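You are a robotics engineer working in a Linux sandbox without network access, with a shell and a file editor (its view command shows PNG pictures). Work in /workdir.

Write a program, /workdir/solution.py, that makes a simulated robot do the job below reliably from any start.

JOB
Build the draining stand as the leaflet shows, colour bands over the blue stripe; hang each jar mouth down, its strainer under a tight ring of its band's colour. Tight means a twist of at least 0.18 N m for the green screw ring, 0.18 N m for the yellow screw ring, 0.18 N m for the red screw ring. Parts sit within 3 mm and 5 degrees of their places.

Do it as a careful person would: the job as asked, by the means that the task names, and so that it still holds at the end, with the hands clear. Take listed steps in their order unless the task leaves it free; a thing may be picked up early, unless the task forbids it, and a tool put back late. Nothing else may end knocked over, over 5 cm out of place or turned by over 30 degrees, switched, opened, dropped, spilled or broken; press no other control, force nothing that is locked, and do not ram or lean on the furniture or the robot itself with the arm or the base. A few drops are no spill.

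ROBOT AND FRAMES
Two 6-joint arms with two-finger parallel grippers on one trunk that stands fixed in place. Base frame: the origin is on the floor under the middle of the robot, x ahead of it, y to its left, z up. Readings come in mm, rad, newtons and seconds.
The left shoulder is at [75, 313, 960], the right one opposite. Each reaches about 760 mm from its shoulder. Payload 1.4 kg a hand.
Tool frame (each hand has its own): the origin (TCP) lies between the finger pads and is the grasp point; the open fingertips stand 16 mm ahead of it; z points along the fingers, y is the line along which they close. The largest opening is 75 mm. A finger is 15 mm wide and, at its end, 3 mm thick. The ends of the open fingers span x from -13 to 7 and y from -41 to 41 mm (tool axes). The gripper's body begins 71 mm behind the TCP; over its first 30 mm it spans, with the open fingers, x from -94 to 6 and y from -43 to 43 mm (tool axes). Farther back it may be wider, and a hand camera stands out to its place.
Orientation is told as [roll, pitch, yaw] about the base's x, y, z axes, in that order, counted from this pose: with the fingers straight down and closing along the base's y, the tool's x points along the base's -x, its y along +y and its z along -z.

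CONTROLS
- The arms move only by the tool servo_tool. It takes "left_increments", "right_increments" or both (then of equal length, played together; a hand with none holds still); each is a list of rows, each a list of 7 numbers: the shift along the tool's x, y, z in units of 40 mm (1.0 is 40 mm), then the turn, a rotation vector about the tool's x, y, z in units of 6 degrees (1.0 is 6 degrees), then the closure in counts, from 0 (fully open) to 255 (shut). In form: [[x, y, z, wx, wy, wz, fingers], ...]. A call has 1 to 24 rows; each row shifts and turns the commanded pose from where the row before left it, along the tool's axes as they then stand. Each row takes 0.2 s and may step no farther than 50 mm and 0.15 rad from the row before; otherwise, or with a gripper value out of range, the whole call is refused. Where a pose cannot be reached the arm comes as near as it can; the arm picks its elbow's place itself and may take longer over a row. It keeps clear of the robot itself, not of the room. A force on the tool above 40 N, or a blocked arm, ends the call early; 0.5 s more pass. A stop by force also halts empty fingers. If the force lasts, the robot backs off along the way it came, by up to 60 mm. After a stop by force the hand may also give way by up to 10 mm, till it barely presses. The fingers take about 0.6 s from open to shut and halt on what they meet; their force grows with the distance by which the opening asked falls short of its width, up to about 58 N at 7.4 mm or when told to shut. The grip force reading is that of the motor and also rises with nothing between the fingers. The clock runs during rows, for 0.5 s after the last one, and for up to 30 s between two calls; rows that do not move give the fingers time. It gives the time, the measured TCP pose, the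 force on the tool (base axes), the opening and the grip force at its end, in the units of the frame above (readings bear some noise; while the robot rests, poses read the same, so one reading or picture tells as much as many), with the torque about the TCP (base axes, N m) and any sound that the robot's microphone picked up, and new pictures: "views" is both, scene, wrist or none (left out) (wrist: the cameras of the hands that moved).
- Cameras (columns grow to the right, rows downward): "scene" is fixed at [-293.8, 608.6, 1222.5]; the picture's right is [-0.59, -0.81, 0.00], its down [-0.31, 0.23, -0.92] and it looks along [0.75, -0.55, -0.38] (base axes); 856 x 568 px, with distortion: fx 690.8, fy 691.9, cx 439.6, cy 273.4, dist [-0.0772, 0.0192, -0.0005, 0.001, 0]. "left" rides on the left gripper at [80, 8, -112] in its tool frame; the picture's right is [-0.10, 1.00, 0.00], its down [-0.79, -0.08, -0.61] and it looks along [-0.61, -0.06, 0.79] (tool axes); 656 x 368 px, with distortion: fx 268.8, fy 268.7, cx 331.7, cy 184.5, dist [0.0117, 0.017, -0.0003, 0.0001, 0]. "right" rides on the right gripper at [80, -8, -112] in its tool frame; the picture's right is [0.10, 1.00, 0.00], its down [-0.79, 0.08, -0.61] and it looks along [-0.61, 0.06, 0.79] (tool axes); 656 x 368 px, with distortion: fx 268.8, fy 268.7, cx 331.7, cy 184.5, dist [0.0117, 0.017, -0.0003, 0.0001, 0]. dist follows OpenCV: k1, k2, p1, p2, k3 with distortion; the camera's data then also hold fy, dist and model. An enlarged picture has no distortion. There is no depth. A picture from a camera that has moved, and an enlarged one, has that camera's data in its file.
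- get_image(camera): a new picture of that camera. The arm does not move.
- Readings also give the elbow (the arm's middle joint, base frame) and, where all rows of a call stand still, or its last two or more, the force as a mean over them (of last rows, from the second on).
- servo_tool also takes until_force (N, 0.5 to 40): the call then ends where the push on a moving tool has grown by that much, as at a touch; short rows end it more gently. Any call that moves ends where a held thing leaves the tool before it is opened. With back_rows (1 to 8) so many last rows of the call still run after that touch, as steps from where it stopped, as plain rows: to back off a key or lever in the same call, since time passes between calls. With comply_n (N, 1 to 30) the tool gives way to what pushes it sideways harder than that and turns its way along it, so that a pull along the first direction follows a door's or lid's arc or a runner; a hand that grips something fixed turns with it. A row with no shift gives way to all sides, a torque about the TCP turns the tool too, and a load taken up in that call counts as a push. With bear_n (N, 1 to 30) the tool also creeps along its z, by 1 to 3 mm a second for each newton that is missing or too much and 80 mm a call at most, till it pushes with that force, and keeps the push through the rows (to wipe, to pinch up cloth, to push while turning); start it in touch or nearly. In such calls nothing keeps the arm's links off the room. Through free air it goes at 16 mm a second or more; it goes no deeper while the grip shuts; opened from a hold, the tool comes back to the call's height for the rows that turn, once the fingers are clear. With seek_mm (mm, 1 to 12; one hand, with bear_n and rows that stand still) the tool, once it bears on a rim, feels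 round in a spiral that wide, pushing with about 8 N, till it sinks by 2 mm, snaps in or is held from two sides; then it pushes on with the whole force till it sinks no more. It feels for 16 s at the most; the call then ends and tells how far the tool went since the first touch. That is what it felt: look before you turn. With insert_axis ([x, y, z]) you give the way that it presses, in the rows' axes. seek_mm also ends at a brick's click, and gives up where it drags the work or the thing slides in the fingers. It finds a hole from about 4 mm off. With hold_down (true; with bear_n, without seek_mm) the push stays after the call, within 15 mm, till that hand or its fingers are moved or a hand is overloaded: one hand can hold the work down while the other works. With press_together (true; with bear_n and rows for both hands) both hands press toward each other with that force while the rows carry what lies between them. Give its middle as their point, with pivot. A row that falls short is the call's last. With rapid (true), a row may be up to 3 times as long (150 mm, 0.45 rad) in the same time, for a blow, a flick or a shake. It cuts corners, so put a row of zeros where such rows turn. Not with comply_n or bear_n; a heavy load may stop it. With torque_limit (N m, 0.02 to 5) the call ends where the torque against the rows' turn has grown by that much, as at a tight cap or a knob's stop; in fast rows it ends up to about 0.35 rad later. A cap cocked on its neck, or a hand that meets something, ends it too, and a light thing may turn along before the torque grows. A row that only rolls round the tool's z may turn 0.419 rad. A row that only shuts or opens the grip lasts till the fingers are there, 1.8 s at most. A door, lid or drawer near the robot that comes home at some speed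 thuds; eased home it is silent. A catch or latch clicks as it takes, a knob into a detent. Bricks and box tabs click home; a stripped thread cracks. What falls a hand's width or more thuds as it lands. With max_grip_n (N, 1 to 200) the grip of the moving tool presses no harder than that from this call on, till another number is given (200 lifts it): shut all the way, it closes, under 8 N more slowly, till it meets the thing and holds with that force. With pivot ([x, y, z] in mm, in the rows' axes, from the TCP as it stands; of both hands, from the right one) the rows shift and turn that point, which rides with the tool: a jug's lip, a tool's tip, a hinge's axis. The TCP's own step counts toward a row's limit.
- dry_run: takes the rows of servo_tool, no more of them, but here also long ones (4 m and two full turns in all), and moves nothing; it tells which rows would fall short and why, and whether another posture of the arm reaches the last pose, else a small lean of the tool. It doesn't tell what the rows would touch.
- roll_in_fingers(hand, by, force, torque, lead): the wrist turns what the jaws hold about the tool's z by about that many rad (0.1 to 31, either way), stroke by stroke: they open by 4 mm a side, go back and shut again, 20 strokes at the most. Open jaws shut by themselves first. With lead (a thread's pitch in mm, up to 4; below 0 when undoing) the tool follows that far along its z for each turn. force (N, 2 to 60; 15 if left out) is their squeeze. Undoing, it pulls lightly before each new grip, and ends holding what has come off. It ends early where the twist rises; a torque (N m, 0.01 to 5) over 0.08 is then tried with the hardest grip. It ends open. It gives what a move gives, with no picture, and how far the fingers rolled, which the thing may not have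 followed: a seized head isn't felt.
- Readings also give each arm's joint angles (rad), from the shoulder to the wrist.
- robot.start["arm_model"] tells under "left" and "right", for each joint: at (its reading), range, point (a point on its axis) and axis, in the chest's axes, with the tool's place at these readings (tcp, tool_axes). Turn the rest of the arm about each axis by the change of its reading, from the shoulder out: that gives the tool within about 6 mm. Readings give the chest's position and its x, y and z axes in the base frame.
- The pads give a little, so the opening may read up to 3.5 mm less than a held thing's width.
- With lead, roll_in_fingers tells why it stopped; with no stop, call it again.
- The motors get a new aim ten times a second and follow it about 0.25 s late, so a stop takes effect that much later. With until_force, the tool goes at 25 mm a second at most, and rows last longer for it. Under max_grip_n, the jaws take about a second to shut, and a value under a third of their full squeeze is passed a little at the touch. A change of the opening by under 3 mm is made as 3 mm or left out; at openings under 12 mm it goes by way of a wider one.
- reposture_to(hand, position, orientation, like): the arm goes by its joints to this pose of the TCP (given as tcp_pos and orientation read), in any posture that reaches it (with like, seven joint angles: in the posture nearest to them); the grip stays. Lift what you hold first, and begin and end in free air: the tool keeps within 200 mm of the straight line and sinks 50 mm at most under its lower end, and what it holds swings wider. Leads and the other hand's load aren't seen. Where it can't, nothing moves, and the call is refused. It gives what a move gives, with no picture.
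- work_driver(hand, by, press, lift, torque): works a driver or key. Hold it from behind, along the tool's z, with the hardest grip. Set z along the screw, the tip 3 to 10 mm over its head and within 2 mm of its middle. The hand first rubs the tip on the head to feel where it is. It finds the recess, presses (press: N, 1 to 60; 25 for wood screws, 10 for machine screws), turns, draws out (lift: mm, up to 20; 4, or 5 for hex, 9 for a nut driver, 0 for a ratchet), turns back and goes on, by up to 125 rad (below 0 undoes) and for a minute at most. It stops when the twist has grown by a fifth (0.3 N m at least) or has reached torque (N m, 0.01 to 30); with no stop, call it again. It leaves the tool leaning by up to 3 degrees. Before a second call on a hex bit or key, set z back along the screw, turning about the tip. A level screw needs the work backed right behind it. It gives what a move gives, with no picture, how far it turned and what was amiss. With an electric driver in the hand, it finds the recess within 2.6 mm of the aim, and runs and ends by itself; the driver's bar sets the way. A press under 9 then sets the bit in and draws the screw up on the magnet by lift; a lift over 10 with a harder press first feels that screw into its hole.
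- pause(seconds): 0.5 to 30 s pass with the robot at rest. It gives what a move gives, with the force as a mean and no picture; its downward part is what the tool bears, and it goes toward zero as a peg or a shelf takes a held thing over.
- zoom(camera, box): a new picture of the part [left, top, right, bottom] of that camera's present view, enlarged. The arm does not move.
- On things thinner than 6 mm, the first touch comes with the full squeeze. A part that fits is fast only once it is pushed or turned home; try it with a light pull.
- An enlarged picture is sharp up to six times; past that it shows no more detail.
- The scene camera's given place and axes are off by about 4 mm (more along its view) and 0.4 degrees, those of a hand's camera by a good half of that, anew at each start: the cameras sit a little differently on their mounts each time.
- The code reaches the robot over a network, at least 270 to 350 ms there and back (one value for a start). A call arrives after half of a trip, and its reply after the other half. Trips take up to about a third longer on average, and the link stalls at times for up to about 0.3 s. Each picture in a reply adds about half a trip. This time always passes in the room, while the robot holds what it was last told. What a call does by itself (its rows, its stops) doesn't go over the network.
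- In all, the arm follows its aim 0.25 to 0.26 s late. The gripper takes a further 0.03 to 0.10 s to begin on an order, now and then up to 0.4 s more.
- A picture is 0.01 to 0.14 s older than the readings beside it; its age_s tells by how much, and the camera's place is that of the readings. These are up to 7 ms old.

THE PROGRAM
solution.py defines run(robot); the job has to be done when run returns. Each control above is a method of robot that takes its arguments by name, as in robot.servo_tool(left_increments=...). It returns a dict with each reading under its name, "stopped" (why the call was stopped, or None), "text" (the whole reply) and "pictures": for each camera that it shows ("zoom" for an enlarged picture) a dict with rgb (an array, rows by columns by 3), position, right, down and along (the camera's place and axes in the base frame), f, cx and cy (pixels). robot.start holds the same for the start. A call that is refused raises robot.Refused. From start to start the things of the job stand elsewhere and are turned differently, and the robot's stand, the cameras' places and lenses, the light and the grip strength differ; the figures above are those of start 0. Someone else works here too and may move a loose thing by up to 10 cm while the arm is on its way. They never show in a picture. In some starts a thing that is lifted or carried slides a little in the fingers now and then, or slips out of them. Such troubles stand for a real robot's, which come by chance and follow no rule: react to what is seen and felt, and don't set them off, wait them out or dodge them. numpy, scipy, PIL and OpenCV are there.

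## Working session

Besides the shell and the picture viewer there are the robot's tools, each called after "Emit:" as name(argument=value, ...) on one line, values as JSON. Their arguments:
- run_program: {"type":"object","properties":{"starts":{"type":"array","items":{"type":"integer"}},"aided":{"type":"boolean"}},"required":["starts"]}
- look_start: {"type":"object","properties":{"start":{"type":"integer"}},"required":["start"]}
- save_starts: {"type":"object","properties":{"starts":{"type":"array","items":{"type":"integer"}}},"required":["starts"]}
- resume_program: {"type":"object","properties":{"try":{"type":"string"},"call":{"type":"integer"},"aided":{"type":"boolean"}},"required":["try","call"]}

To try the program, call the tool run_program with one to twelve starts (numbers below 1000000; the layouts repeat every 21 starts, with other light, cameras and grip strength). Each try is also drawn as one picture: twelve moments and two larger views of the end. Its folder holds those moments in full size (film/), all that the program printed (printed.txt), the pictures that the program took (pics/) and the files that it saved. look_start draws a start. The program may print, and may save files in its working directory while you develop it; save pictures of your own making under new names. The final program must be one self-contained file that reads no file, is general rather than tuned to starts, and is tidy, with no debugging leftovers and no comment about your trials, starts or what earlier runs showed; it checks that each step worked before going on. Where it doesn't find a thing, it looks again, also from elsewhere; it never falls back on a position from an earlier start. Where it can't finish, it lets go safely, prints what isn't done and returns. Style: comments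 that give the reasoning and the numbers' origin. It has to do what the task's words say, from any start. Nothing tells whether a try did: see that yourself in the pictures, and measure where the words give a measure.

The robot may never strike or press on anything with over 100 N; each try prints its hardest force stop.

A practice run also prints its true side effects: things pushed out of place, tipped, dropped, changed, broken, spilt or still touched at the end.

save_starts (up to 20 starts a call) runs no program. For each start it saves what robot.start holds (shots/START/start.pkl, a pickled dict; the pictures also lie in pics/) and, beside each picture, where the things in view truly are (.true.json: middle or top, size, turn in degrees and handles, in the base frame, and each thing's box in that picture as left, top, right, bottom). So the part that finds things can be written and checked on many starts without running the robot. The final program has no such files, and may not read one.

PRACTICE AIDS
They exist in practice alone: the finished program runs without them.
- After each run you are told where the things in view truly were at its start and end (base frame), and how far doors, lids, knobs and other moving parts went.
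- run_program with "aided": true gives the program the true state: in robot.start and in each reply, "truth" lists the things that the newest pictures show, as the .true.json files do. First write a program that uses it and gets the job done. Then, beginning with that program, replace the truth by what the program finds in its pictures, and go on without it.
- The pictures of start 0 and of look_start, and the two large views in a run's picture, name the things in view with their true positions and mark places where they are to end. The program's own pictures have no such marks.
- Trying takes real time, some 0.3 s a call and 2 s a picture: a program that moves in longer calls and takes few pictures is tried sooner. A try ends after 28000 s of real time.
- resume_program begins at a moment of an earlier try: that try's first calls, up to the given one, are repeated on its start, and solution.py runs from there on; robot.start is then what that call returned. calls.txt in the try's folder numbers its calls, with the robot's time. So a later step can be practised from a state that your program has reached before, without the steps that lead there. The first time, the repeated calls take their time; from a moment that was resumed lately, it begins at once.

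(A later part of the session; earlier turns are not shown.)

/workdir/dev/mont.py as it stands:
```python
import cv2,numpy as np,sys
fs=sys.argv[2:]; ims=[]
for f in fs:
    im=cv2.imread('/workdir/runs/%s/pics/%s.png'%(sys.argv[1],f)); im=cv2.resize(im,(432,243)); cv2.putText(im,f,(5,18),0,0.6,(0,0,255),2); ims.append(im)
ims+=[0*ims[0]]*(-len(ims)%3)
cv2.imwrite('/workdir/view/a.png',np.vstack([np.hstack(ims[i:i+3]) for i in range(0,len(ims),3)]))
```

```bash
cd /workdir; cat dev/src/95_job.py
```

```text
# ----------------------------------------------------------------------------------------------------------------
# The job. Every step starts from what is known to be done, so after a mishap it is simply begun again.
# ----------------------------------------------------------------------------------------------------------------

STROKE = 180 * DEG  # what the wrist can roll in one go, with room to spare
PITCH = 4.0  # of the jars' thread; a ring that lies loose on the neck is home after a turn and a third
LOOSE_RING = RING_HOME + 1.3 * PITCH
ON_RING = pose(9 * UP, DOWN)  # the tool on a ring's axis, with the finger tips level with the ring's lower edge
BY_THE_RING = Grips("capped jar", pose(RING_HOME * UP) @ ON_RING[None], *np.array([[46.0], [60.0], [0.0]]))
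TIGHT = 0.33  # N m: the 0.18 that is asked for, the 0.1 that the readings may be off by, and a margin
ATTEMPTS, ROUNDS = 7, 3  # for each step, and for the whole job


def sits(thing, T):
    """Whether a part is at T. A close fit keeps it within 2 mm, and one that hasn't gone in is 8 mm high or more.
    Only a ring that has been screwed on can truly be too low."""
    change = difference(nearest(twins(thing.kind, T, 2), thing.pose), thing.pose)
    off = norm([change[0], change[1], max(change[2], -change[2] / 3)])
    return not thing.holder and off < SEATED and norm(change[3:]) < 5 * DEG


def stroke_start(arm, ring_pose, things, spare):
    """The tool's pose on a ring from which the arm can roll through a whole stroke and lift the jar, with so many
    degrees to spare in its joints and mm round its hand, or None."""
    tools = ring_pose @ ON_RING @ turn(2, np.arange(0, 360, 10) * DEG)
    angles = arm.angles_for(np.array([tools, shifted(tools, RISE * UP)]))
    room = gaps(arm, np.nan_to_num(angles[0]), 60, things).min(-1)
    ease = np.minimum(leeway(angles).min(0) / DEG, room - 8)
    ease = np.min([np.roll(ease, -k) for k in range(round(STROKE / DEG / 10) + 1)], 0)
    return tools[ease.argmax()] if ease.max() > spare else None


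def rolling(arm, angles):
    """Aims that roll the tool about its axis by each of the angles and follow the thread meanwhile."""
    tools = arm.tool() @ pose(np.outer(np.r_[0, angles], UP) * PITCH / (2 * np.pi)) @ turn(2, np.r_[0, angles])
    postures = arm.angles_for(tools)
    return arm.aim + postures[1:] - postures[0]


class Job(Searcher):
    def __init__(self, robot):
        super().__init__(robot)
        self.tight = set()  # the colours of the rings that have been tightened
        self.screwer = None  # the arm that turns the rings; the other one holds the jar then, and hangs it

    def take_stock(self):
        """Calibrates the arms and finds the parts. Returns the views."""
        views = self.survey()
        self.estimate, self.table = first_estimate(self.arms, views)
        for thing in self.known("leg") + self.known("bar"):
            self.estimate.add(Thing("holder" if thing.kind == "leg" else "trestles", thing.pose), LEVEL)
        return views

    def read_marks(self, views):
        for thing in self.known("bar") + self.known("dish"):
            self.orient(thing, views)

    def look_closer(self, views):
        """Looks from nearby for the parts that the survey has left in doubt."""
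        for kind, colour, count in PARTS:
            for _ in range(count - len(self.known(kind, colour)) if kind in GRIPS else 0):
                look = colour or LOOKS[kind]
                thing = (self.seek(kind, look, views, WHOLE_TABLE, self.things)
                         or self.hunt(kind, look, DISTRICTS, self.things))
                if thing:
                    self.estimate.add(thing, uncertainty_of(thing, self.things))

    def effort(self, thing, obstacles):
        """The cost of the best grip on a thing; it is least for one that is in a hand already."""
        if thing.holder:
            return -1
        return min(usable(arm, GRIPS[thing.kind], thing.pose, obstacles).cost() for arm in self.arms.values())

    def clear_site(self):
        """Sets the parts aside that the finished stand would put out of reach."""
        dish = self.part("dish")
        stand = [Thing("bar", dish.pose @ pose(BAR_HEIGHT * UP))]
        stand += [Thing("capped jar", stand[0].pose @ pose((x, 0, BAR_HALF + JAR_SHOULDER), DOWN)) for x in HOLES]
        fixed = [thing for thing in self.things if thing.kind not in GRIPS]
        for thing in self.known("jar") + self.known("strainer") + self.known("ring"):
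            if thing.holder:
                self.stow(thing.holder)
            elif (dish.distance(thing.pose[:3, 3]) < 200
                  and self.effort(thing, fixed + stand) > max(self.effort(thing, fixed), 1) + 0.5):
                self.set_aside(thing)

    def known(self, kind, colour=None):
        return [thing for thing in self.estimate.all(kind) if not colour or colour in thing.colour]

    def part(self, kind, colour=None, taken=()):
        """A part of this kind: the one that is in hand, or else the easiest to take. It is hunted if none is known."""
        options = [thing for thing in self.known(kind, colour) if thing not in taken]
        if not options:
            thing = self.hunt(kind, colour or LOOKS[kind], DISTRICTS, self.things)
            if not thing:
                raise Missing(f"no {colour + ' ' if colour else ''}{kind} can be found")
            self.estimate.add(thing, uncertainty_of(thing, self.things))
            return thing
        return min(options, key=lambda thing: self.effort(thing, self.besides(thing))) if options[1:] else options[0]

    def part_at(self, kind, goal):
        """The part of this kind that is at the goal or nearly so, or None."""
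        return next((thing for thing in self.known(kind) if goal.beside(thing)), None)

    def confirm(self, thing, goal):
        """Whether a part sits at its goal. One that seems a little off may only have been seen badly, so it is
        looked at from two sides before it is touched."""
        if goal.beside(thing) and not sits(thing, goal.place()):
            views = self.views_of(carry(thing.pose, thing.shape.corners), (170, 330))
            for host in goal.hosts:
                with contextlib.suppress(Lost):  # the part may well hide it
                    self.recognise(host, views)
            self.recognise(thing, views)
        return sits(thing, goal.place())

    def seat(self, thing, goal):
        """Brings a part to its goal, unless it is there. From then on its height and its upright axis are known,
        but for a ring's, which depend on how its thread meets the jar's."""
        if not self.confirm(thing, goal):
            self.put(thing, goal)
            if not self.confirm(thing, goal):
                raise Mishap(f"the {thing.kind} doesn't sit in its place")
        thing.base, T = goal.base, goal.place()
        if thing.kind != "ring":
            thing.seat = inverse(thing.base.pose) @ T
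            self.relocate(thing, swung(pose([*thing.pose[:2, 3], T[2, 3]], thing.pose[:3, :3]), T[:3, 2]), None, SETTLED)
        return thing

    def laid_bar(self):
        """The bar if it lies on the stand, else None."""
        return next((bar for bar in self.known("bar")
                     if bar.base and bar.seat is not None and laid_flat(bar, self.things) is not None), None)

    def build_stand(self):
        """Stands both legs in the dish's sockets and lays the bar on them. The bar's frame has the bands on the same
        side as the dish's frame has the stripe, so it only has to be laid parallel."""
        if self.laid_bar():
            return
        dish = self.part("dish")
        sockets = [Goal(lambda x=x: dish.pose @ pose((x, 0, SOCKET_FLOOR + LEG_HALF)), [dish],
                        lambda x=x: carry(dish.pose, rectangle(6, 26, SOCKET_TOP, x, step=12)[:, :3]),
                        SOCKET_TOP - SOCKET_FLOOR) for x in ENDS]
        legs = []
        for goal in sockets:
            taken = [self.part_at("leg", socket) for socket in sockets]
            legs.append(self.seat(self.part_at("leg", goal) or self.part("leg", taken=taken), goal))
        if not all(self.confirm(leg, goal) for leg, goal in zip(legs, sockets)):
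            raise Mishap("a leg has left its socket")

        def on_legs():
            a, b = (leg.pose[:2, 3] for leg in legs)
            return pose([*(a + b) / 2, TABLE + BAR_HEIGHT]) @ turn(2, np.arctan2(*(b - a)[::-1]))

        def tenons():
            return np.vstack([carry(leg.pose, rectangle(3.5, 12, LEG_HALF, step=8)[:, :3]) for leg in legs])

        self.seat(self.part("bar"), Goal(on_legs, legs, tenons, LEG_HALF - LEG_SHOULDER))

    def hole(self, bar, colour):
        """The goal of the jar whose ring has this colour."""
        x = self.holes[colour]
        return Goal(lambda: bar.pose @ pose((x, 0, BAR_HALF + JAR_SHOULDER), DOWN), [bar],
                    lambda: carry(bar.pose, circle(24.5, BAR_HALF, 8, x)[:, :3]), RING_HOME + RING_HALF - JAR_SHOULDER, 110)

    def hangs(self, bar, colour):
        place = self.hole(bar, colour).place()
        return colour in self.tight and any(sits(jar, place) for jar in self.known("capped jar", colour))

    def hang_jar(self, colour):
        """Fits a jar with its strainer and ring while it stands upright, where both can be seen and lie still, and
        then hangs it by its shoulder in the hole by the ring's colour."""
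        self.build_stand()
        bar = self.laid_bar()
        if self.hangs(bar, colour):
            return
        goal = self.hole(bar, colour)
        capped = self.known("capped jar", colour)
        wanted = {arm: usable(arm, GRIPS["capped jar"], goal.place(), self.besides(*capped), goal.rise)
                  for arm in self.arms.values()}
        hanger = min(wanted, key=lambda arm: wanted[arm].cost() + norm(bar.pose[:3, 3] - FOOT[arm.hand]) / 100)
        self.screwer = self.other(hanger)
        jar = capped[0] if capped else self.cap_jar(colour)
        if colour not in self.tight:
            if jar.holder is not self.screwer or angle_between(jar.pose[:3, 2], -UP) > 8 * DEG:
                self.stand_for_work(jar)
                self.pick(self.screwer, jar, BY_THE_RING)
            self.hand_over(self.screwer, wanted[self.other(self.screwer)] or GRIPS["capped jar"], STROKE)
            self.tighten(jar)
            self.tight.add(colour)
            self.withdraw(self.screwer)
        self.seat(jar, goal)

    def fitted(self, jar):
        return [thing for thing in self.things if thing.base is jar]

    def workable(self, jar, T, spare):
        """Whether a jar at T stands upright and firm, with room to wander while its ring is turned. The more is asked
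        to spare the earlier the step, so that a millimetre's change doesn't overturn a choice later on."""
        others = [thing for thing in self.besides(jar, *self.fitted(jar)) if not thing.holder]
        level = np.ptp(ground(others, T[:3, 3] + circle(JAR_RADIUS + 4 + spare, 0, 16)[:, :3])) == 0
        return (T[2, 2] > 0.99 and level and self.table.distance(T[:3, 3]) < 14 - spare - BRINK
                and stroke_start(self.screwer, T @ pose(LOOSE_RING * UP), others, spare) is not None)

    def work_place(self, jar):
        """The best free pose for a jar that the screwing arm is to work on, or None."""
        spots = free_spots(self.table, self.besides(jar), self.screwer, self.other(self.screwer), JAR_RADIUS + 6, 10)
        places = pose(np.reshape(spots, (-1, 3))) @ STANDING.pose
        return next((T for spare in (5, 2) for T in places if self.workable(jar, T, spare)), None)

    def stand_for_work(self, jar):
        """Stands a jar where the screwing arm has room for whole strokes, if it doesn't stand so already. If that arm
        has no room anywhere, the other one takes its part."""
        for _ in self.arms:
            if not jar.holder and self.workable(jar, jar.pose, 0 if self.fitted(jar) else 3):
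                return
            place = self.work_place(jar)
            if place is not None:
                self.put(jar, Goal(lambda: place))
                if not self.workable(jar, jar.pose, 0):
                    raise Mishap("the jar doesn't stand where it was put")
                return
            self.screwer = self.other(self.screwer)
        raise Mishap("there is no room to work on a jar")

    def cap_jar(self, colour):
        """Puts strainer and ring on a jar and starts the thread. Returns the three as one thing, in the screwing hand."""
        taken = [ring.base for ring in self.known("ring") if ring.colour != colour]
        jars = sorted((jar for jar in self.known("jar") if jar not in taken), key=lambda jar: -len(self.fitted(jar)))
        ready = [jar for jar in jars if self.fitted(jar) or jar.holder or self.workable(jar, jar.pose, 3)]
        jar = ready[0] if ready else self.part("jar", taken=taken)
        self.stand_for_work(jar)

        def rim():
            return carry(jar.pose, circle(NECK_RADIUS, JAR_HALF, 8)[:, :3])

        goal = Goal(lambda: jar.pose @ pose((MESH_TOP - STRAINER_HALF) * UP), [jar], rim, 2 * STRAINER_HALF - FLANGE)
        strainer, ring = self.part_at("strainer", goal), self.part("ring", colour)
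        if ring.base is jar and not (strainer and self.confirm(strainer, goal)):
            self.set_aside(ring)
        strainer = self.seat(strainer or self.part("strainer"), goal)
        goal = Goal(lambda: jar.pose @ pose(LOOSE_RING * UP), [jar, strainer], rim, MESH_TOP + RING_HALF - LOOSE_RING)
        self.start_thread(jar, strainer, self.seat(ring, goal))
        capped = Thing("capped jar", pose([*ring.pose[:2, 3], jar.pose[2, 3]]), colour + " jade")
        for thing in (jar, strainer, ring):
            self.estimate.remove(thing)
        self.close_on(self.screwer, capped, 46)
        self.nudge(self.screwer, RISE * UP, 8)
        self.check_hold(self.screwer, self.look([self.screwer]))
        return capped

    def start_thread(self, jar, strainer, ring):
        """Two strokes, pressing with 5 N. The jar slips round on the table for part of each, but the ring takes
        more than half a turn of thread, which is enough to lift the jar by."""
        arm = self.screwer
        aimed = stroke_start(arm, pose(ring.pose[:3, 3]), self.besides(jar, *self.fitted(jar)), -3)
        if aimed is None:
            raise Mishap("there is no room to turn the ring")
        self.fingers(arm, BY_THE_RING.openings[0])
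        self.travel(arm, arm.angles_for(shifted(aimed, RISE * UP)))
        if self.recognise(ring, self.look([arm])) > MOVED:
            raise Lost(ring)
        for stroke in range(2):
            if stroke:
                self.fingers(arm, BY_THE_RING.openings[0])
                self.move({arm: rolling(arm, np.linspace(0, -STROKE, 14)[1:])})
                self.recognise(ring, self.look([arm]))
            views = self.measure([arm], [ring], carry(ring.pose, ring.shape.corners))
            if not stroke and not shows_mesh(ring, views[0]):
                raise Misjudged(strainer, "there is no strainer under the ring")
            tool = pose([*ring.pose[:2, 3], jar.pose[2, 3] + LOOSE_RING - 1.5 * stroke + ON_RING[2, 3]], aimed[:3, :3])
            self.glide(arm, shifted(tool, 25 * UP * (not stroke)), 2)
            self.glide(arm, tool, 0.8, (0, 0, 12))
            self.fingers(arm, 0)
            arm.held_width = BY_THE_RING.widths[0]
            if not arm.holding():
                raise Lost(ring)
            between = inverse(arm.tool()) @ ring.pose
            aims = rolling(arm, np.linspace(0, STROKE, 24)[1:])
            self.move({arm: aims + lead_for(aims, -5 * UP)})
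            self.relax(arm)
            jar.pose = shifted(jar.pose, ((arm.tool() @ between)[:3, 3] - ring.pose[:3, 3]) * [1, 1, 0])
            ring.pose = pose([*(arm.tool() @ between)[:2, 3], ring.pose[2, 3] - 1.5])

    def twist(self):
        """The twist on the ring as each of the two hands reads it."""
        axis = self.screwer.tool()[:3, 2]
        return np.array([-self.screwer.torque @ axis, self.other(self.screwer).torque @ axis])

    def tighten(self, jar):
        """Screws the ring home while the other hand holds the jar. Once it is seated, the twist grows by 0.03 N m
        for each degree, so the last steps are short: the fingers would slip off at about 0.7 N m."""
        arm = self.screwer
        for _ in range(5):
            start, rolled = arm.tool(), 0
            while rolled < STROKE - 5 * DEG:
                step = min((10 if self.twist().mean() < 0.12 else 5) * DEG, STROKE - rolled)
                self.move({arm: rolling(arm, [step])})
                rolled += step
                if self.twist().mean() > TIGHT:
                    self.note(self.robot.pause(seconds=0.5))
                    self.trace("tight", rolled / DEG, self.twist())
                    if self.twist().mean() > TIGHT and self.twist().min() > 0.8 * TIGHT:
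                        return
                if not all(hand.holding() for hand in self.arms.values()):
                    raise Mishap("a hand has slipped off the jar")
            self.relax(arm)
            self.fingers(arm, BY_THE_RING.openings[0])
            self.move({arm: rolling(arm, np.linspace(0, -rolled, 14)[1:])})
            self.check_hold(jar.holder, self.look(self.arms.values()))
            self.measure(self.arms.values(), [jar], carry(jar.place(), jar.shape.corners))
            self.glide(arm, nearest(twins(jar.kind, jar.place(), 2) @ BY_THE_RING.poses[0], start), 0.8, (0, 0, 12), 1)
            self.fingers(arm, 0)
        raise Mishap("the ring turns and turns without getting tight")

    def inspect(self):
        """Looks the stand over, so that whatever has got out of place since it was put is done again."""
        bar = self.laid_bar()
        if bar:
            things = [bar] + [jar for jar in self.known("capped jar") if bar.distance(jar.place()[:3, 3]) < 70]
            views = self.views_of(np.vstack([carry(thing.place(), thing.shape.corners) for thing in things]), (250, 400))
            if not views:
                raise Mishap("there is no way to look at the stand")
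            for thing in things:
                self.recognise(thing, views)

    def persist(self, step, *arguments):
        """Runs a step till it works. Returns None then, or else the last mishap. Whatever goes wrong, even in the
        reckoning, the hands are made safe before anything else is tried."""
        mishap, repeated = None, False
        for attempt in range(ATTEMPTS + 1):
            try:
                if mishap:
                    self.recover(mishap, repeated)
                if attempt == ATTEMPTS or isinstance(mishap, Missing):
                    break
                step(*arguments)
                return None
            except Exception as error:
                mishap, repeated = error, str(error) == str(mishap)
                if not repeated:
                    print(f"{step.__name__}: {error}")
        return mishap

    def finish(self):
        """Puts down whatever is still held and takes both hands clear."""
        self.free_hands()
        for arm in self.arms.values():
            self.fingers(arm, WIDEST)
            self.travel(arm, PARKED[arm.hand])

    def abandon(self):
        """The last resort for things that can't be put away: they go straight down onto whatever lies below."""
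        for arm in self.arms.values():
            if arm.held:
                lowest = carry(arm.held.place(), arm.held.shape.corners)[:, 2].min()
                self.sink(arm, shifted(arm.tool(), (TABLE - lowest) * UP))
                self.let_go(arm, arm.held.place(), LOOSE)
        self.finish()

    def undone(self):
        bar = self.laid_bar()
        jars = [f"the {colour} jar" for colour in BANDS if not (bar and self.hangs(bar, colour))]
        return ["the stand"] * (not bar) + jars

    def work(self):
        """Does the job, and returns what of it isn't done. Only what a last look has confirmed counts as done."""
        views = self.take_stock()
        unread = self.persist(self.read_marks, views)
        self.persist(self.look_closer, views)
        self.persist(self.clear_site)
        undone = []
        for _ in range(ROUNDS):
            if not self.persist(self.build_stand):
                for colour in self.hanging_order(self.laid_bar()):
                    self.persist(self.hang_jar, colour)
            unseen = self.persist(self.inspect)
            undone = self.undone() + ["a last look at the stand"] * bool(unseen)
            if not undone:
                break
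        unclear = self.persist(self.finish) and self.persist(self.abandon)
        return undone + ["making sure of the stripe's side"] * bool(unread) + ["taking the hands clear"] * bool(unclear)

    def hanging_order(self, bar):
        """The hole farthest from the nearer arm comes first, so that the hand needn't reach over a jar."""
        foot = min(FOOT.values(), key=lambda foot: norm(bar.pose[:3, 3] - foot))
        return sorted(self.holes, key=lambda colour: -norm(carry(bar.pose, self.holes[colour] * X[None])[0] - foot))


def run(robot):
    try:
        undone = Job(robot).work()
    except (Mishap, robot.Refused) as error:  # only the survey isn't tried again, and the hands are empty during it
        undone = [f"the whole job, as the table couldn't be surveyed ({error})"]
    print("Not done: " + "; ".join(undone) if undone else "The stand is built and all three jars hang in it.")
```

```bash
cd /workdir; cat dev/src/90_handling.py
```

```text
# ----------------------------------------------------------------------------------------------------------------
# Handling things: looking, picking up, setting down and handing over.
# ----------------------------------------------------------------------------------------------------------------

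# Postures, in degrees, from which both cameras see the table from many sides while every joint takes very different
# angles, as the calibration needs. On the way between them the hands stay 130 mm above the table.
SURVEY = {
    "left": [(45, 10, 95, 70, 25, 75), (15, 10, 95, 65, -10, -20), (20, -15, 135, 30, 40, 65),
             (-40, -5, 130, 60, -50, 90), (-10, -10, 125, 50, -15, -45), (-25, 0, 115, 40, -5, -5),
             (-15, 30, 75, 75, 0, -60), (-15, 30, 60, 75, 25, 100)],
    "right": [(50, 5, 120, 10, 5, 35), (50, 30, 60, 75, 20, 20), (45, 25, 85, 70, 30, 85),
              (35, 20, 90, 65, -10, -105), (55, 0, 125, 55, 50, -75), (-15, 20, 105, 65, -40, 75),
              (-20, 10, 95, 70, -35, -45), (-20, 5, 110, 55, -15, -50)],
}
IN_HAND = np.r_[1.5, 0.4, 1.0, np.array([0.7, 2.0, 1.0]) * DEG]  # how sure a gripped part's pose is, in the tool's axes
TIPS = np.array([2.0, 0, 10])  # about where the pads touch a part
SLID = IN_HAND * [3, 2, 4, 1, 3, 1]  # how far it may have slid between the pads
SLIPS = ([pose(TIPS) @ turn(1, angle * DEG) @ pose(-TIPS) for angle in np.r_[-90:-10:15, 15:100:15]]  # and farther still:
         + [pose((x, 0, z)) for x in (-12, 0, 12) for z in (0, 10, 20)])  # swivelled about the pads, or slid out
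STILL_THERE = 0.39  # the agreement that a thing gets at the least where it is expected; a faint jar gets a little less
SHOVED, ASKEW = spread(4, 0.7, 0.1, 1.5), spread(3, 3, 3, 3)  # how far off a thing that lies level may be, and any other
MOVED = 12.0  # a thing that is farther off than this needs a new plan
AWKWARD = 2.5  # a grip's cost from which a detour is worth thinking of
MARGINS = np.array([(12, 12, -10), (-12, -12, -10), (12, -12, 30), (-12, 12, 30)])  # of an enlarged picture round a fit
TRIES = 1.3 * np.array([0 * X, 0 * X, X, -X, Y, -Y])  # where a part that doesn't go in is tried next
SEATED = 4.5  # heights are known no better than this while the arm bears on something
FITTED = spread(1.5, 1.5, 1.5, 1.5)  # how sure the pose of a part is that has been let go in its seat,
SETTLED = spread(1.5, 0.2, 0.15, 1.5)  # and that has then been seen to sit there
NUDGED = spread(1.0, 0.05, 0.02, 0.5)  # how much a thing may have been pushed since it was last seen


class Lost(Mishap):
    """A thing may not be where it is thought to be."""

    def __init__(self, thing, text=None):
        super().__init__(text or f"the {thing.kind} isn't where it was")
        self.thing = thing


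class Stuck(Lost):
    """The held part doesn't go into a thing, so either of them may not be as it is thought to be."""


class Misjudged(Lost):
    """What is believed of a thing makes no sense, so it is to be found afresh."""


class Missing(Mishap):
    """A part that can't be found anywhere; trying again wouldn't help."""


class Goal:
    """Where a part is to go. place() tells its pose there, from where the hosts are now thought to be. It comes
    straight down from rise mm above; its last depth mm are a close fit, and mouth() tells points on that fit's rim."""

    def __init__(self, place, hosts=(), mouth=None, depth=0.0, rise=RISE):
        self.place, self.hosts, self.mouth, self.depth, self.rise = place, list(hosts), mouth, depth, rise
        self.base = (self.hosts[0].base or self.hosts[0]) if self.hosts else None

    def near_enough(self, tool, width):
        """The height below which it is no use to push a part farther in: its height is known no better, or the finger
        tips meet a host by then, as they do beside a strainer. It has to have entered the fit, though."""
        centres, radii = hand_balls(pose(np.outer(np.arange(self.depth - 3), UP)) @ tool, width)
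        blocked = max([(host.distance(centres) < radii).any(-1).sum() for host in self.hosts], default=0)
        return max(SEATED, blocked + 2)

    def beside(self, thing):
        return not thing.holder and norm((thing.pose - self.place())[:3, 3]) < 22


def displacement(thing, T):
    """How far T is from the thing's pose: in mm, with a turn counted at the thing's rim."""
    change = difference(thing.pose, T)
    turned = angle_between(thing.pose[:3, 2], T[:3, 2]) if thing.shape.round else norm(change[3:])
    return max(norm(change[:3]), turned * thing.shape.radius)


class Handler(Body):
    def __init__(self, robot):
        super().__init__(robot)
        self.random = np.random.default_rng(0)
        self.estimate = self.table = None
        self.holes = {}  # for each band's colour, the place of its hole along the bar

    @property
    def things(self):
        return self.estimate.things

    def besides(self, *left_out):
        return [thing for thing in self.things if thing not in left_out]

    def survey(self):
        """Looks the table over with both hands' cameras, and returns the views."""
        shots = [(self.robot.start["pictures"], self.stances())]
        for postures in zip(*SURVEY.values()):
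            self.follow({arm: [np.array(posture) * DEG] for arm, posture in zip(self.arms.values(), postures)})
            self.play({arm: [arm.aim] for arm in self.arms.values()}, views="wrist")
            shots.append((self.reply["pictures"], self.stances()))
        for hand, arm in self.arms.items():
            arm.white = white_of([pictures[hand] for pictures, _ in shots])
        return [View(pictures[hand], hand, stances) for pictures, stances in shots for hand in HANDS]

    def reach(self, arm, angles):
        """Goes to a posture if there is a free path to it. Returns whether it did."""
        # An empty hand keeps high where it can. A part is carried no higher than need be, as it may slip out.
        for unknown in ([UNKNOWN], [], [])[bool(arm.held):]:
            corners = plan_path(arm, angles, self.things + unknown, self.other(arm), self.random)
            if corners is not None:
                self.follow({arm: corners[1:]})
                return True
        return False

    def park(self, arm):
        return np.abs(arm.angles - PARKED[arm.hand]).max() < 3 * DEG or self.reach(arm, PARKED[arm.hand])

    def travel(self, arm, angles):
        """Goes to a posture where the arm is to work. The other one first gets out of the way; if the two are crossed,
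        this one has to make room for that."""
        other = self.other(arm)
        if not other.held and not self.park(other) and self.park(arm):
            self.park(other)
        if not self.reach(arm, angles):
            raise Mishap(f"the {arm.hand} arm finds no free path")

    def relocate(self, thing, T, holder, uncertainty):
        """Notes that a thing, with all that is fitted to it, is now at T; with a holder, T is in its tool's frame."""
        change = T @ inverse(thing.place())
        for part in self.things:
            if part.base is thing:
                part.pose, part.holder = change @ part.place(), holder
                self.estimate.add(part, FITTED)
        thing.pose, thing.holder = T, holder
        self.estimate.add(thing, uncertainty)

    def recognise(self, thing, views):
        """Makes sure that the views show the thing about where it is thought to be, and follows it if it isn't quite
        there. Returns how far off it was."""
        others = self.besides(thing)

        def fit(T, wide, share, bonus, by_colour=False):
            trial = Thing(thing.kind, T, thing.colour, thing.holder)
            if by_colour:
                refine(trial, views, others, 3 * wide, colour_rounds(thing.shape))
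            sweep(trial, views, others, share * wide)
            seen = refine(trial, views, others, wide / 2, [(1.5, False)] * 2)
            return agreement(seen) - implausible(trial, others) + bonus, trial

        def unproven(trial):
            """One view tells little about distance and lean, so it takes two to believe in a large change or a lean."""
            trial.base, trial.seat = thing.base, thing.seat
            odd = displacement(thing, trial.pose) > MOVED or level and laid_flat(trial, others) is None
            return odd and not thing.holder and len(sightings(views, [trial], others)) < 2

        level = not thing.holder and laid_flat(thing, self.things) is not None
        wide = SLID if thing.holder else SHOVED if level else ASKEW
        fits = [fit(thing.pose, wide, share, 0.1 - 0.03 * share) for share in (0.3, 0.6, 1)]
        flat = None if thing.holder or level else laid_flat(thing, self.things, 15 * DEG, 10)
        if flat is not None:  # a slight lean may have been an error of sight
            fits.append(fit(flat, SHOVED, 1, 0.07))
        best = max(merit for merit, _ in fits)
        if not thing.holder and best < 0.7:
            fits += fit_guess(thing.kind, thing.colour, thing.pose, views, others)
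            if thing.base and level:  # it may have been lifted in its seat
                fits.append(fit(thing.pose, ASKEW, 1, -0.05))
            elif thing.kind == "jar" and level and abs(thing.pose[2, 2]) > 0.9:  # its faint neck may be at the other end
                fits += fit_guess(thing.kind, thing.colour, thing.pose @ turn(0, np.pi), views, others)
        elif best < 0.55:
            fits += [fit(slip @ thing.pose, wide, share, -0.05, by_colour)
                     for slip in SLIPS for share, by_colour in ((1, False), (0.3, True))]
        if thing.kind in FLIPS and (best < 0.75 or not thing.holder and not level):
            fits += [fit(thing.pose @ FLIPS[thing.kind], wide, share, -0.03) for share in (0.5, 1)]
        merit, trial = max(fits, key=lambda fit: fit[0] - 0.15 * unproven(fit[1]))
        self.trace("recognise", thing, trial, merit, views)
        if not thing.holder and (merit < STILL_THERE - 0.03 * ("jar" in thing.kind) or unproven(trial)):
            raise Lost(thing)
        off = displacement(thing, trial.pose)
        if off > 1.2:
            uncertainty = IN_HAND if thing.holder else uncertainty_of(trial, others)
            self.relocate(thing, trial.pose, thing.holder, uncertainty)
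        return off

    def measure(self, arms, things, around):
        """Fits the things, and the arms' wobble, to views that are enlarged round the given points. Returns these."""
        views = self.look(arms, around)
        for thing in things:
            self.estimate.loosen(thing, IN_HAND / 3 if thing.holder else NUDGED)
        seen = [Fix(sighting, self.things, spread(1.5, 1.5, 1, 1)) for sighting in sightings(views, things, self.things)]
        self.estimate.adjust(views, [seen] * 3)
        for hand, stance in views[0].stances.items():
            self.arms[hand].wobble = stance.wobble
        self.trace("measure", things, seen, views)
        return views

    def watch(self, arm, marks, tools, closest=170):
        """Brings the other arm's camera to where it sees the marks while this arm goes through these tool poses.
        Returns the arms whose cameras are then of use."""
        other = self.other(arm)
        busy = [arm.balls(arm.angles_for(T), arm.width) for T in tools]
        sight = unit(marks.mean(0) - (tools[-1] @ arm.lens)[:3, 3])
        for distances in [] if other.held else [(closest, 450)] + [(300, 700)] * 4:
            angles = vantage(other, marks, self.things, busy, self.random, distances, sight)
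            if angles is not None:
                self.fingers(other, WIDEST)
                if self.reach(other, angles):
                    return [arm, other]
        return [arm]

    def press(self, arm, sideways):
        """Bears straight down on the held part with 4 N, while a side force of so many N circles round three times.
        That lets it slide in where friction holds it on a chamfer."""
        k = np.arange(18)
        side = sideways * np.minimum(np.minimum(k, k[::-1]) / 3, 1)
        forces = np.c_[side * np.cos(k * np.pi / 3), side * np.sin(k * np.pi / 3), np.full(len(k), -4)]
        self.move({arm: arm.angles + lead_for(arm.angles, forces, arm.held.pose[:3, 3])})

    def sink(self, arm, T, depth=0.0, near_enough=SEATED):
        """Lowers the tool to T, or till it is stopped. Over the last depth mm the fit steers the part, and the arm
        doesn't. Returns how far above T it ended."""
        heights, wiggles = [], [1, 2] if depth else []
        while True:
            change = difference(arm.tool(), T)
            heights.append(-change[2])
            steps = 2 if heights[-1] < depth + 3 else 3  # in free air, too, a sticking joint may swallow two steps
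            if heights[-1] < 0.5:
                return heights[-1]
            if len(heights) > steps and heights[-1 - steps] - heights[-1] < 1.5:
                if heights[-1] < near_enough or heights[-1] > depth + 3 or not wiggles:
                    return heights[-1]
                self.press(arm, wiggles.pop(0))
                if -difference(arm.tool(), T)[2] < heights[-1] - 2:
                    heights = []
            else:
                change *= 0.6 * (heights[-1] > depth - 1)
                change[2] = -4
                self.nudge(arm, change, 4.1)

    def trace(self, *what):
        pass

    def close_on(self, arm, thing, width):
        """Shuts the fingers and makes sure that they hold something of the right width."""
        self.fingers(arm, 0)
        arm.held_width = width
        if not arm.holding():
            raise Lost(thing)
        arm.held, thing.base = thing, None
        self.relocate(thing, inverse(arm.tool()) @ thing.place(), arm, IN_HAND)

    def pick(self, arm, thing, grips):
        """Picks a thing up by the best of the grips."""
        grips = usable(arm, grips, thing.pose, self.besides(thing))
        if not len(grips):
            raise Mishap(f"the {arm.hand} hand can't get at the {thing.kind}")
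        grip = grips.best()
        aimed = thing.pose @ grip.poses
        self.trace("pick", arm.hand, thing.kind, grip.widths, grip.costs, np.degrees(np.arccos(-aimed[2, 2])))
        self.fingers(arm, grip.openings)
        self.travel(arm, arm.angles_for(shifted(aimed, RISE * UP)))
        corners = carry(thing.pose, thing.shape.corners)
        eyes = [arm] if laid_flat(thing, self.things) is not None else self.watch(arm, corners, [arm.tool(), aimed])
        if self.recognise(thing, self.look(eyes)) > MOVED:
            raise Mishap(f"the {thing.kind} has moved")
        self.measure(eyes, [thing], carry(thing.pose, thing.shape.corners))
        tool = nearest(twins(thing.kind, thing.pose, 2) @ grip.poses, aimed)
        self.glide(arm, shifted(tool, 0.7 * RISE * UP), 3)
        self.glide(arm, shifted(tool, 5 * UP), 1.5)
        self.glide(arm, tool, 0.8, (0, 0, 12))
        self.close_on(arm, thing, grip.widths)
        self.nudge(arm, RISE * UP, 8)
        self.check_hold(arm, self.look([arm]))

    def check_hold(self, arm, views):
        """Makes sure that the hand still holds its thing much as it did, and sees just how. A single camera may see a
        slip where there is none, as when it looks at a jar end on, so the other one is asked about any over 6 mm."""
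        thing, before = arm.held, arm.held.pose
        if not arm.holding():
            raise Lost(thing)
        off = self.recognise(thing, views)
        if off > 6 and len(views) < 2:
            self.relocate(thing, before, arm, IN_HAND)
            off = self.examine(arm)
        if off > 15:
            raise Mishap(f"the {thing.kind} has slid in the fingers")

    def examine(self, arm):
        """Looks at what a hand holds from the side as well, and from far enough to clear a thing that has swivelled.
        Returns how far off it was."""
        eyes = self.watch(arm, carry(arm.held.place(), arm.held.shape.corners), [arm.tool()], 240)
        off = self.recognise(arm.held, self.look(eyes))
        if eyes[1:]:
            self.park(eyes[1])
        return off

    def let_go(self, arm, T, uncertainty):
        """Opens the fingers by 5 mm a side, once the arm no longer pushes, and goes straight up."""
        self.relax(arm)
        self.relocate(arm.held, T, None, uncertainty)
        arm.held = None
        self.fingers(arm, arm.held_width + 10)
        self.nudge(arm, 12 * UP, 6)
        self.nudge(arm, (RISE - 12) * UP)

    def hand_over(self, giver, grips, roll=0.0):
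        """Has the other hand take hold of the giver's thing by one of the grips. The giver still holds it, too."""
        thing, taker = giver.held, self.other(giver)
        plan = plan_handover(giver, taker, grips, self.things, self.random, roll)
        if plan is None:
            raise Mishap(f"there is no way to pass the {thing.kind} on")
        posture, grip = plan
        self.trace("handover", posture / DEG, grip.costs, grip.poses[:3, 2], grip.poses[:3, 3])
        self.travel(giver, posture)
        aimed = thing.place() @ grip.poses
        self.fingers(taker, grip.openings)
        self.travel(taker, taker.angles_for(aimed @ pose(-RISE * UP)))
        self.check_hold(giver, self.look([giver, taker]))
        for back, within in ((35, 2), (0, 0.8)):
            self.measure([giver, taker], [thing], carry(thing.place(), thing.shape.corners))
            tool = nearest(twins(thing.kind, thing.place(), 2) @ grip.poses, aimed)
            self.glide(taker, tool @ pose(-back * UP), within)
        self.close_on(taker, thing, grip.widths)

    def withdraw(self, giver):
        """Lets go of a thing that the other hand has taken over."""
        for arm in self.arms.values():
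            self.relax(arm)
        giver.held = None
        self.fingers(giver, giver.held_width + 14)
        self.nudge(giver, -RISE * giver.tool()[:3, 2], 8)

    def staging(self, thing, takes, wanted):
        """The best way to put a thing down so that it can then be taken by a wanted grip: (cost, arm, grips, pose)."""
        others, best = self.besides(thing), (np.inf, None, None, None)
        pairs = [(giver, taker, free_spots(self.table, others, taker, giver, thing.shape.radius))
                 for giver in takes for taker in wanted if len(takes[giver]) and len(wanted[taker])]
        for rank in range(4):
            for (giver, taker, spots), rest in itertools.product(pairs, thing.shape.rests):
                if rank < len(spots) and rest.risk < best[0]:
                    for spin in np.arange(0, rest.period + 1e-6, 45 * DEG)[:8]:
                        T = pose(spots[rank]) @ turn(2, spin) @ rest.pose
                        grips = usable(giver, takes[giver], T, others)
                        cost = rest.risk + grips.cost()
                        if cost < best[0]:
                            option = (cost + usable(taker, wanted[taker], T, others).cost(), giver, grips, T)
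                            best = min(best, option, key=lambda way: way[0])
            if best[0] < AWKWARD:
                break
        return best

    def draw_in(self, thing):
        """Drags a thing nearer that no grip reaches. On its side the hand can lie flatter, and so reach 45 mm farther;
        the shut fingers' tips press on the thing's top with 4 N, and hold better there than it does on the table."""
        arm = min(self.arms.values(), key=lambda arm: norm(thing.pose[:3, 3] - FOOT[arm.hand]))
        outward = (thing.pose[:3, 3] - FOOT[arm.hand]) * [1, 1, 0]
        pull = -unit(outward) * np.clip(norm(outward) - 650, 30, 90)
        side, tilt = grid((-90, 90), np.arange(40, 66))
        axes = turn(2, np.arctan2(outward[1], outward[0])) @ turn(1, np.pi - tilt * DEG) @ turn(2, side * DEG)

        def tools():
            top = carry(thing.pose, thing.shape.corners)[:, 2].max()
            return pose([*thing.pose[:2, 3], top]) @ axes @ pose((-2, 0, -16))

        ease = np.inf
        for offset in (0 * UP, pull, RISE * UP, pull + RISE * UP):
            angles = arm.angles_for(shifted(tools(), offset))
            room = gaps(arm, np.nan_to_num(angles), 0, self.besides(thing)).min(-1)
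            ease = np.minimum(ease, np.minimum(leeway(angles) / DEG + 3, room - 1))  # it may use 3 degrees of the margins
        best = ease.argmax()
        if ease[best] < 0 or norm(outward) < 600:
            raise Misjudged(thing, f"the {thing.kind} is out of reach")
        self.fingers(arm, 2)
        self.travel(arm, arm.angles_for(shifted(tools()[best], RISE * UP)))
        if self.recognise(thing, self.look([arm])) > MOVED:
            raise Mishap(f"the {thing.kind} has moved")
        self.glide(arm, shifted(tools()[best], 15 * UP), 2)
        self.glide(arm, shifted(tools()[best], 2 * UP), 2)
        aims = self.line_to(arm, pull - 2 * UP, 5)
        aims = np.vstack([[arm.aim] * 5, aims])
        self.move({arm: aims + lead_for(aims, np.minimum(np.arange(1, len(aims) + 1), 4)[:, None] * -UP)})
        self.relax(arm)
        self.nudge(arm, RISE * UP)
        self.relocate(thing, shifted(thing.pose, pull), None, LEVEL)
        self.recognise(thing, self.look([arm]))

    def stow(self, arm):
        """Frees a hand by putting what it holds down on the bare table."""
        thing = arm.held
        T = self.staging(thing, {arm: grip_in_use(arm)}, {arm: GRIPS[thing.kind]})[3]
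        if T is None:
            self.hand_over(arm, GRIPS[thing.kind])
            self.withdraw(arm)
            raise Mishap(f"the {thing.kind} can't be put down from that grip")
        self.put(thing, Goal(lambda: T))

    def set_aside(self, thing):
        """Moves a thing to a free place where it is easy to take again, if there is a way to."""
        takes = {arm: usable(arm, GRIPS[thing.kind], thing.pose, self.besides(thing)) for arm in self.arms.values()}
        _, arm, grips, T = self.staging(thing, takes, {arm: GRIPS[thing.kind] for arm in takes})
        if arm:
            self.pick(arm, thing, grips)
            self.put(thing, Goal(lambda: T))

    def free_hands(self, but=None):
        for arm in self.arms.values():
            if arm.held not in (None, but):
                self.stow(arm)

    def fetch(self, thing, goal):
        """Gets a part into a hand by a grip that suits its goal: at once if that can be done well, else by putting it
        down elsewhere first, else by passing it to the other hand. Returns the tool's pose at the goal."""
        others, arms, wanted = self.besides(thing), self.arms.values(), {}
        self.free_hands(but=thing)
        for _ in range(6):
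            if thing.holder:
                takes = {thing.holder: grip_in_use(thing.holder)}
                grips = usable(thing.holder, takes[thing.holder], goal.place(), others, goal.rise)
                if len(grips):
                    return goal.place() @ grips.best().poses
            wanted = wanted or {arm: usable(arm, GRIPS[thing.kind], goal.place(), others, goal.rise) for arm in arms}
            cost = np.inf
            if not thing.holder:
                cost, arm = min(((usable(arm, wanted[arm], thing.pose, others).cost(), arm) for arm in arms),
                                key=lambda way: way[0])
                if cost < AWKWARD:
                    self.pick(arm, thing, wanted[arm])
                    continue
                takes = {arm: usable(arm, GRIPS[thing.kind], thing.pose, others) for arm in arms}
            detour, giver, grips, T = self.staging(thing, takes, wanted)
            self.trace("ways", cost, detour)
            if cost < detour + 0.5:
                self.pick(arm, thing, wanted[arm])
            elif giver:
                if not thing.holder:
                    self.pick(giver, thing, grips)
                self.put(thing, Goal(lambda: T))
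            else:
                giver = min(takes, key=lambda arm: takes[arm].cost())
                if not len(takes[giver]):
                    self.draw_in(thing)
                    continue
                if not thing.holder:
                    self.pick(giver, thing, takes[giver])
                self.hand_over(giver, wanted[self.other(giver)])
                self.withdraw(giver)
        raise Mishap(f"there is no way to take the {thing.kind} to its place")

    def put(self, thing, goal):
        """Takes a part to its goal and lets go of it there."""
        aimed = self.fetch(thing, goal)
        arm = thing.holder

        def tool():
            return nearest(twins(thing.kind, goal.place(), 2) @ inverse(thing.pose), aimed)

        self.travel(arm, arm.angles_for(shifted(aimed, goal.rise * UP)))
        for offset in TRIES:
            eyes = self.watch(arm, goal.mouth(), [arm.tool(), aimed]) if goal.hosts else [arm]
            views = self.look(eyes)
            self.check_hold(arm, views)
            for host in goal.hosts:
                if self.recognise(host, views) > MOVED:
                    raise Mishap(f"the {host.kind} has moved")
            for height, within in ((goal.depth + 14, 1.5), (goal.depth + 4, 0.8)):
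                marks = goal.mouth() if goal.hosts else carry(thing.place(), thing.shape.corners)
                self.measure(eyes, [thing] + goal.hosts, np.vstack([marks + d for d in MARGINS]))
                self.trace("off", (difference(arm.tool(), tool()) * [1, 1, 1, 57, 57, 57]).round(1))
                self.glide(arm, shifted(tool(), height * UP + offset), within, thing.pose[:3, 3], 0.3)
            near_enough = goal.near_enough(tool(), arm.width)
            short = self.sink(arm, shifted(tool(), offset), goal.depth, near_enough)
            self.trace("short", short, near_enough)
            if short < max(near_enough, goal.depth / 2) or not goal.hosts:  # it goes the rest of the way by itself
                break
            self.relax(arm)
            self.nudge(arm, 10 * UP)
            self.nudge(arm, (goal.rise - short - 10) * UP)  # from there it shows whether the try has upset anything
            self.examine(arm)
        else:
            raise Stuck(goal.hosts[0], f"the {thing.kind} doesn't go in")
        self.let_go(arm, goal.place(), FITTED if goal.hosts else spread(3, 0.15, 0.05, 3))
        thing.base, thing.seat = goal.base, None
        if not goal.hosts and short > SEATED + 3:
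            raise Misjudged(thing, f"the {thing.kind} has touched down too soon")
        views = self.look(eyes)
        if self.recognise(thing, views) > 3 and thing.base:  # it may have taken its base along
            self.recognise(thing.base, views)
            self.recognise(thing, views)
        self.measure(eyes, [thing] + goal.hosts, np.vstack([carry(thing.pose, thing.shape.corners) + d for d in MARGINS]))
        self.trace("placed", (difference(thing.pose, goal.place()) * [1, 1, 1, 57, 57, 57]).round(1))


def nearest(poses, T):
    change = difference(T, poses)
    return poses[(norm(change[:, :3]) + 100 * norm(change[:, 3:])).argmin()]
```

```bash
cd /workdir; ls runs/034_start160/pics | grep png | sed 's/.png//' | sort -n | awk -F_ '$1>430 && $1<640' | tr '\n' ' '; python dev/mont.py 034_start160 444_right 459_right 463_right 469_zoom 483_right 489_right 491_zoom 507_right 512_left 515_right 518_left 521_right 525_left 528_right 537_right 542_right 559_right 531_left
```

```text
436_left 437_right 439_zoom 440_zoom 444_right 447_zoom 459_right 463_right 465_zoom 469_zoom 483_right 485_zoom 489_right 491_zoom 507_right 512_left 515_right 518_left 521_right 525_left 528_right 531_left 534_left 537_right 542_right 544_zoom 559_right 562_right 564_zoom 567_zoom 582_right 584_zoom 591_right 592_left 602_right 604_zoom 611_right 615_right 616_left 618_zoom 619_zoom 622_zoom 623_zoom 636_right 637_left 639_zoom 
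```

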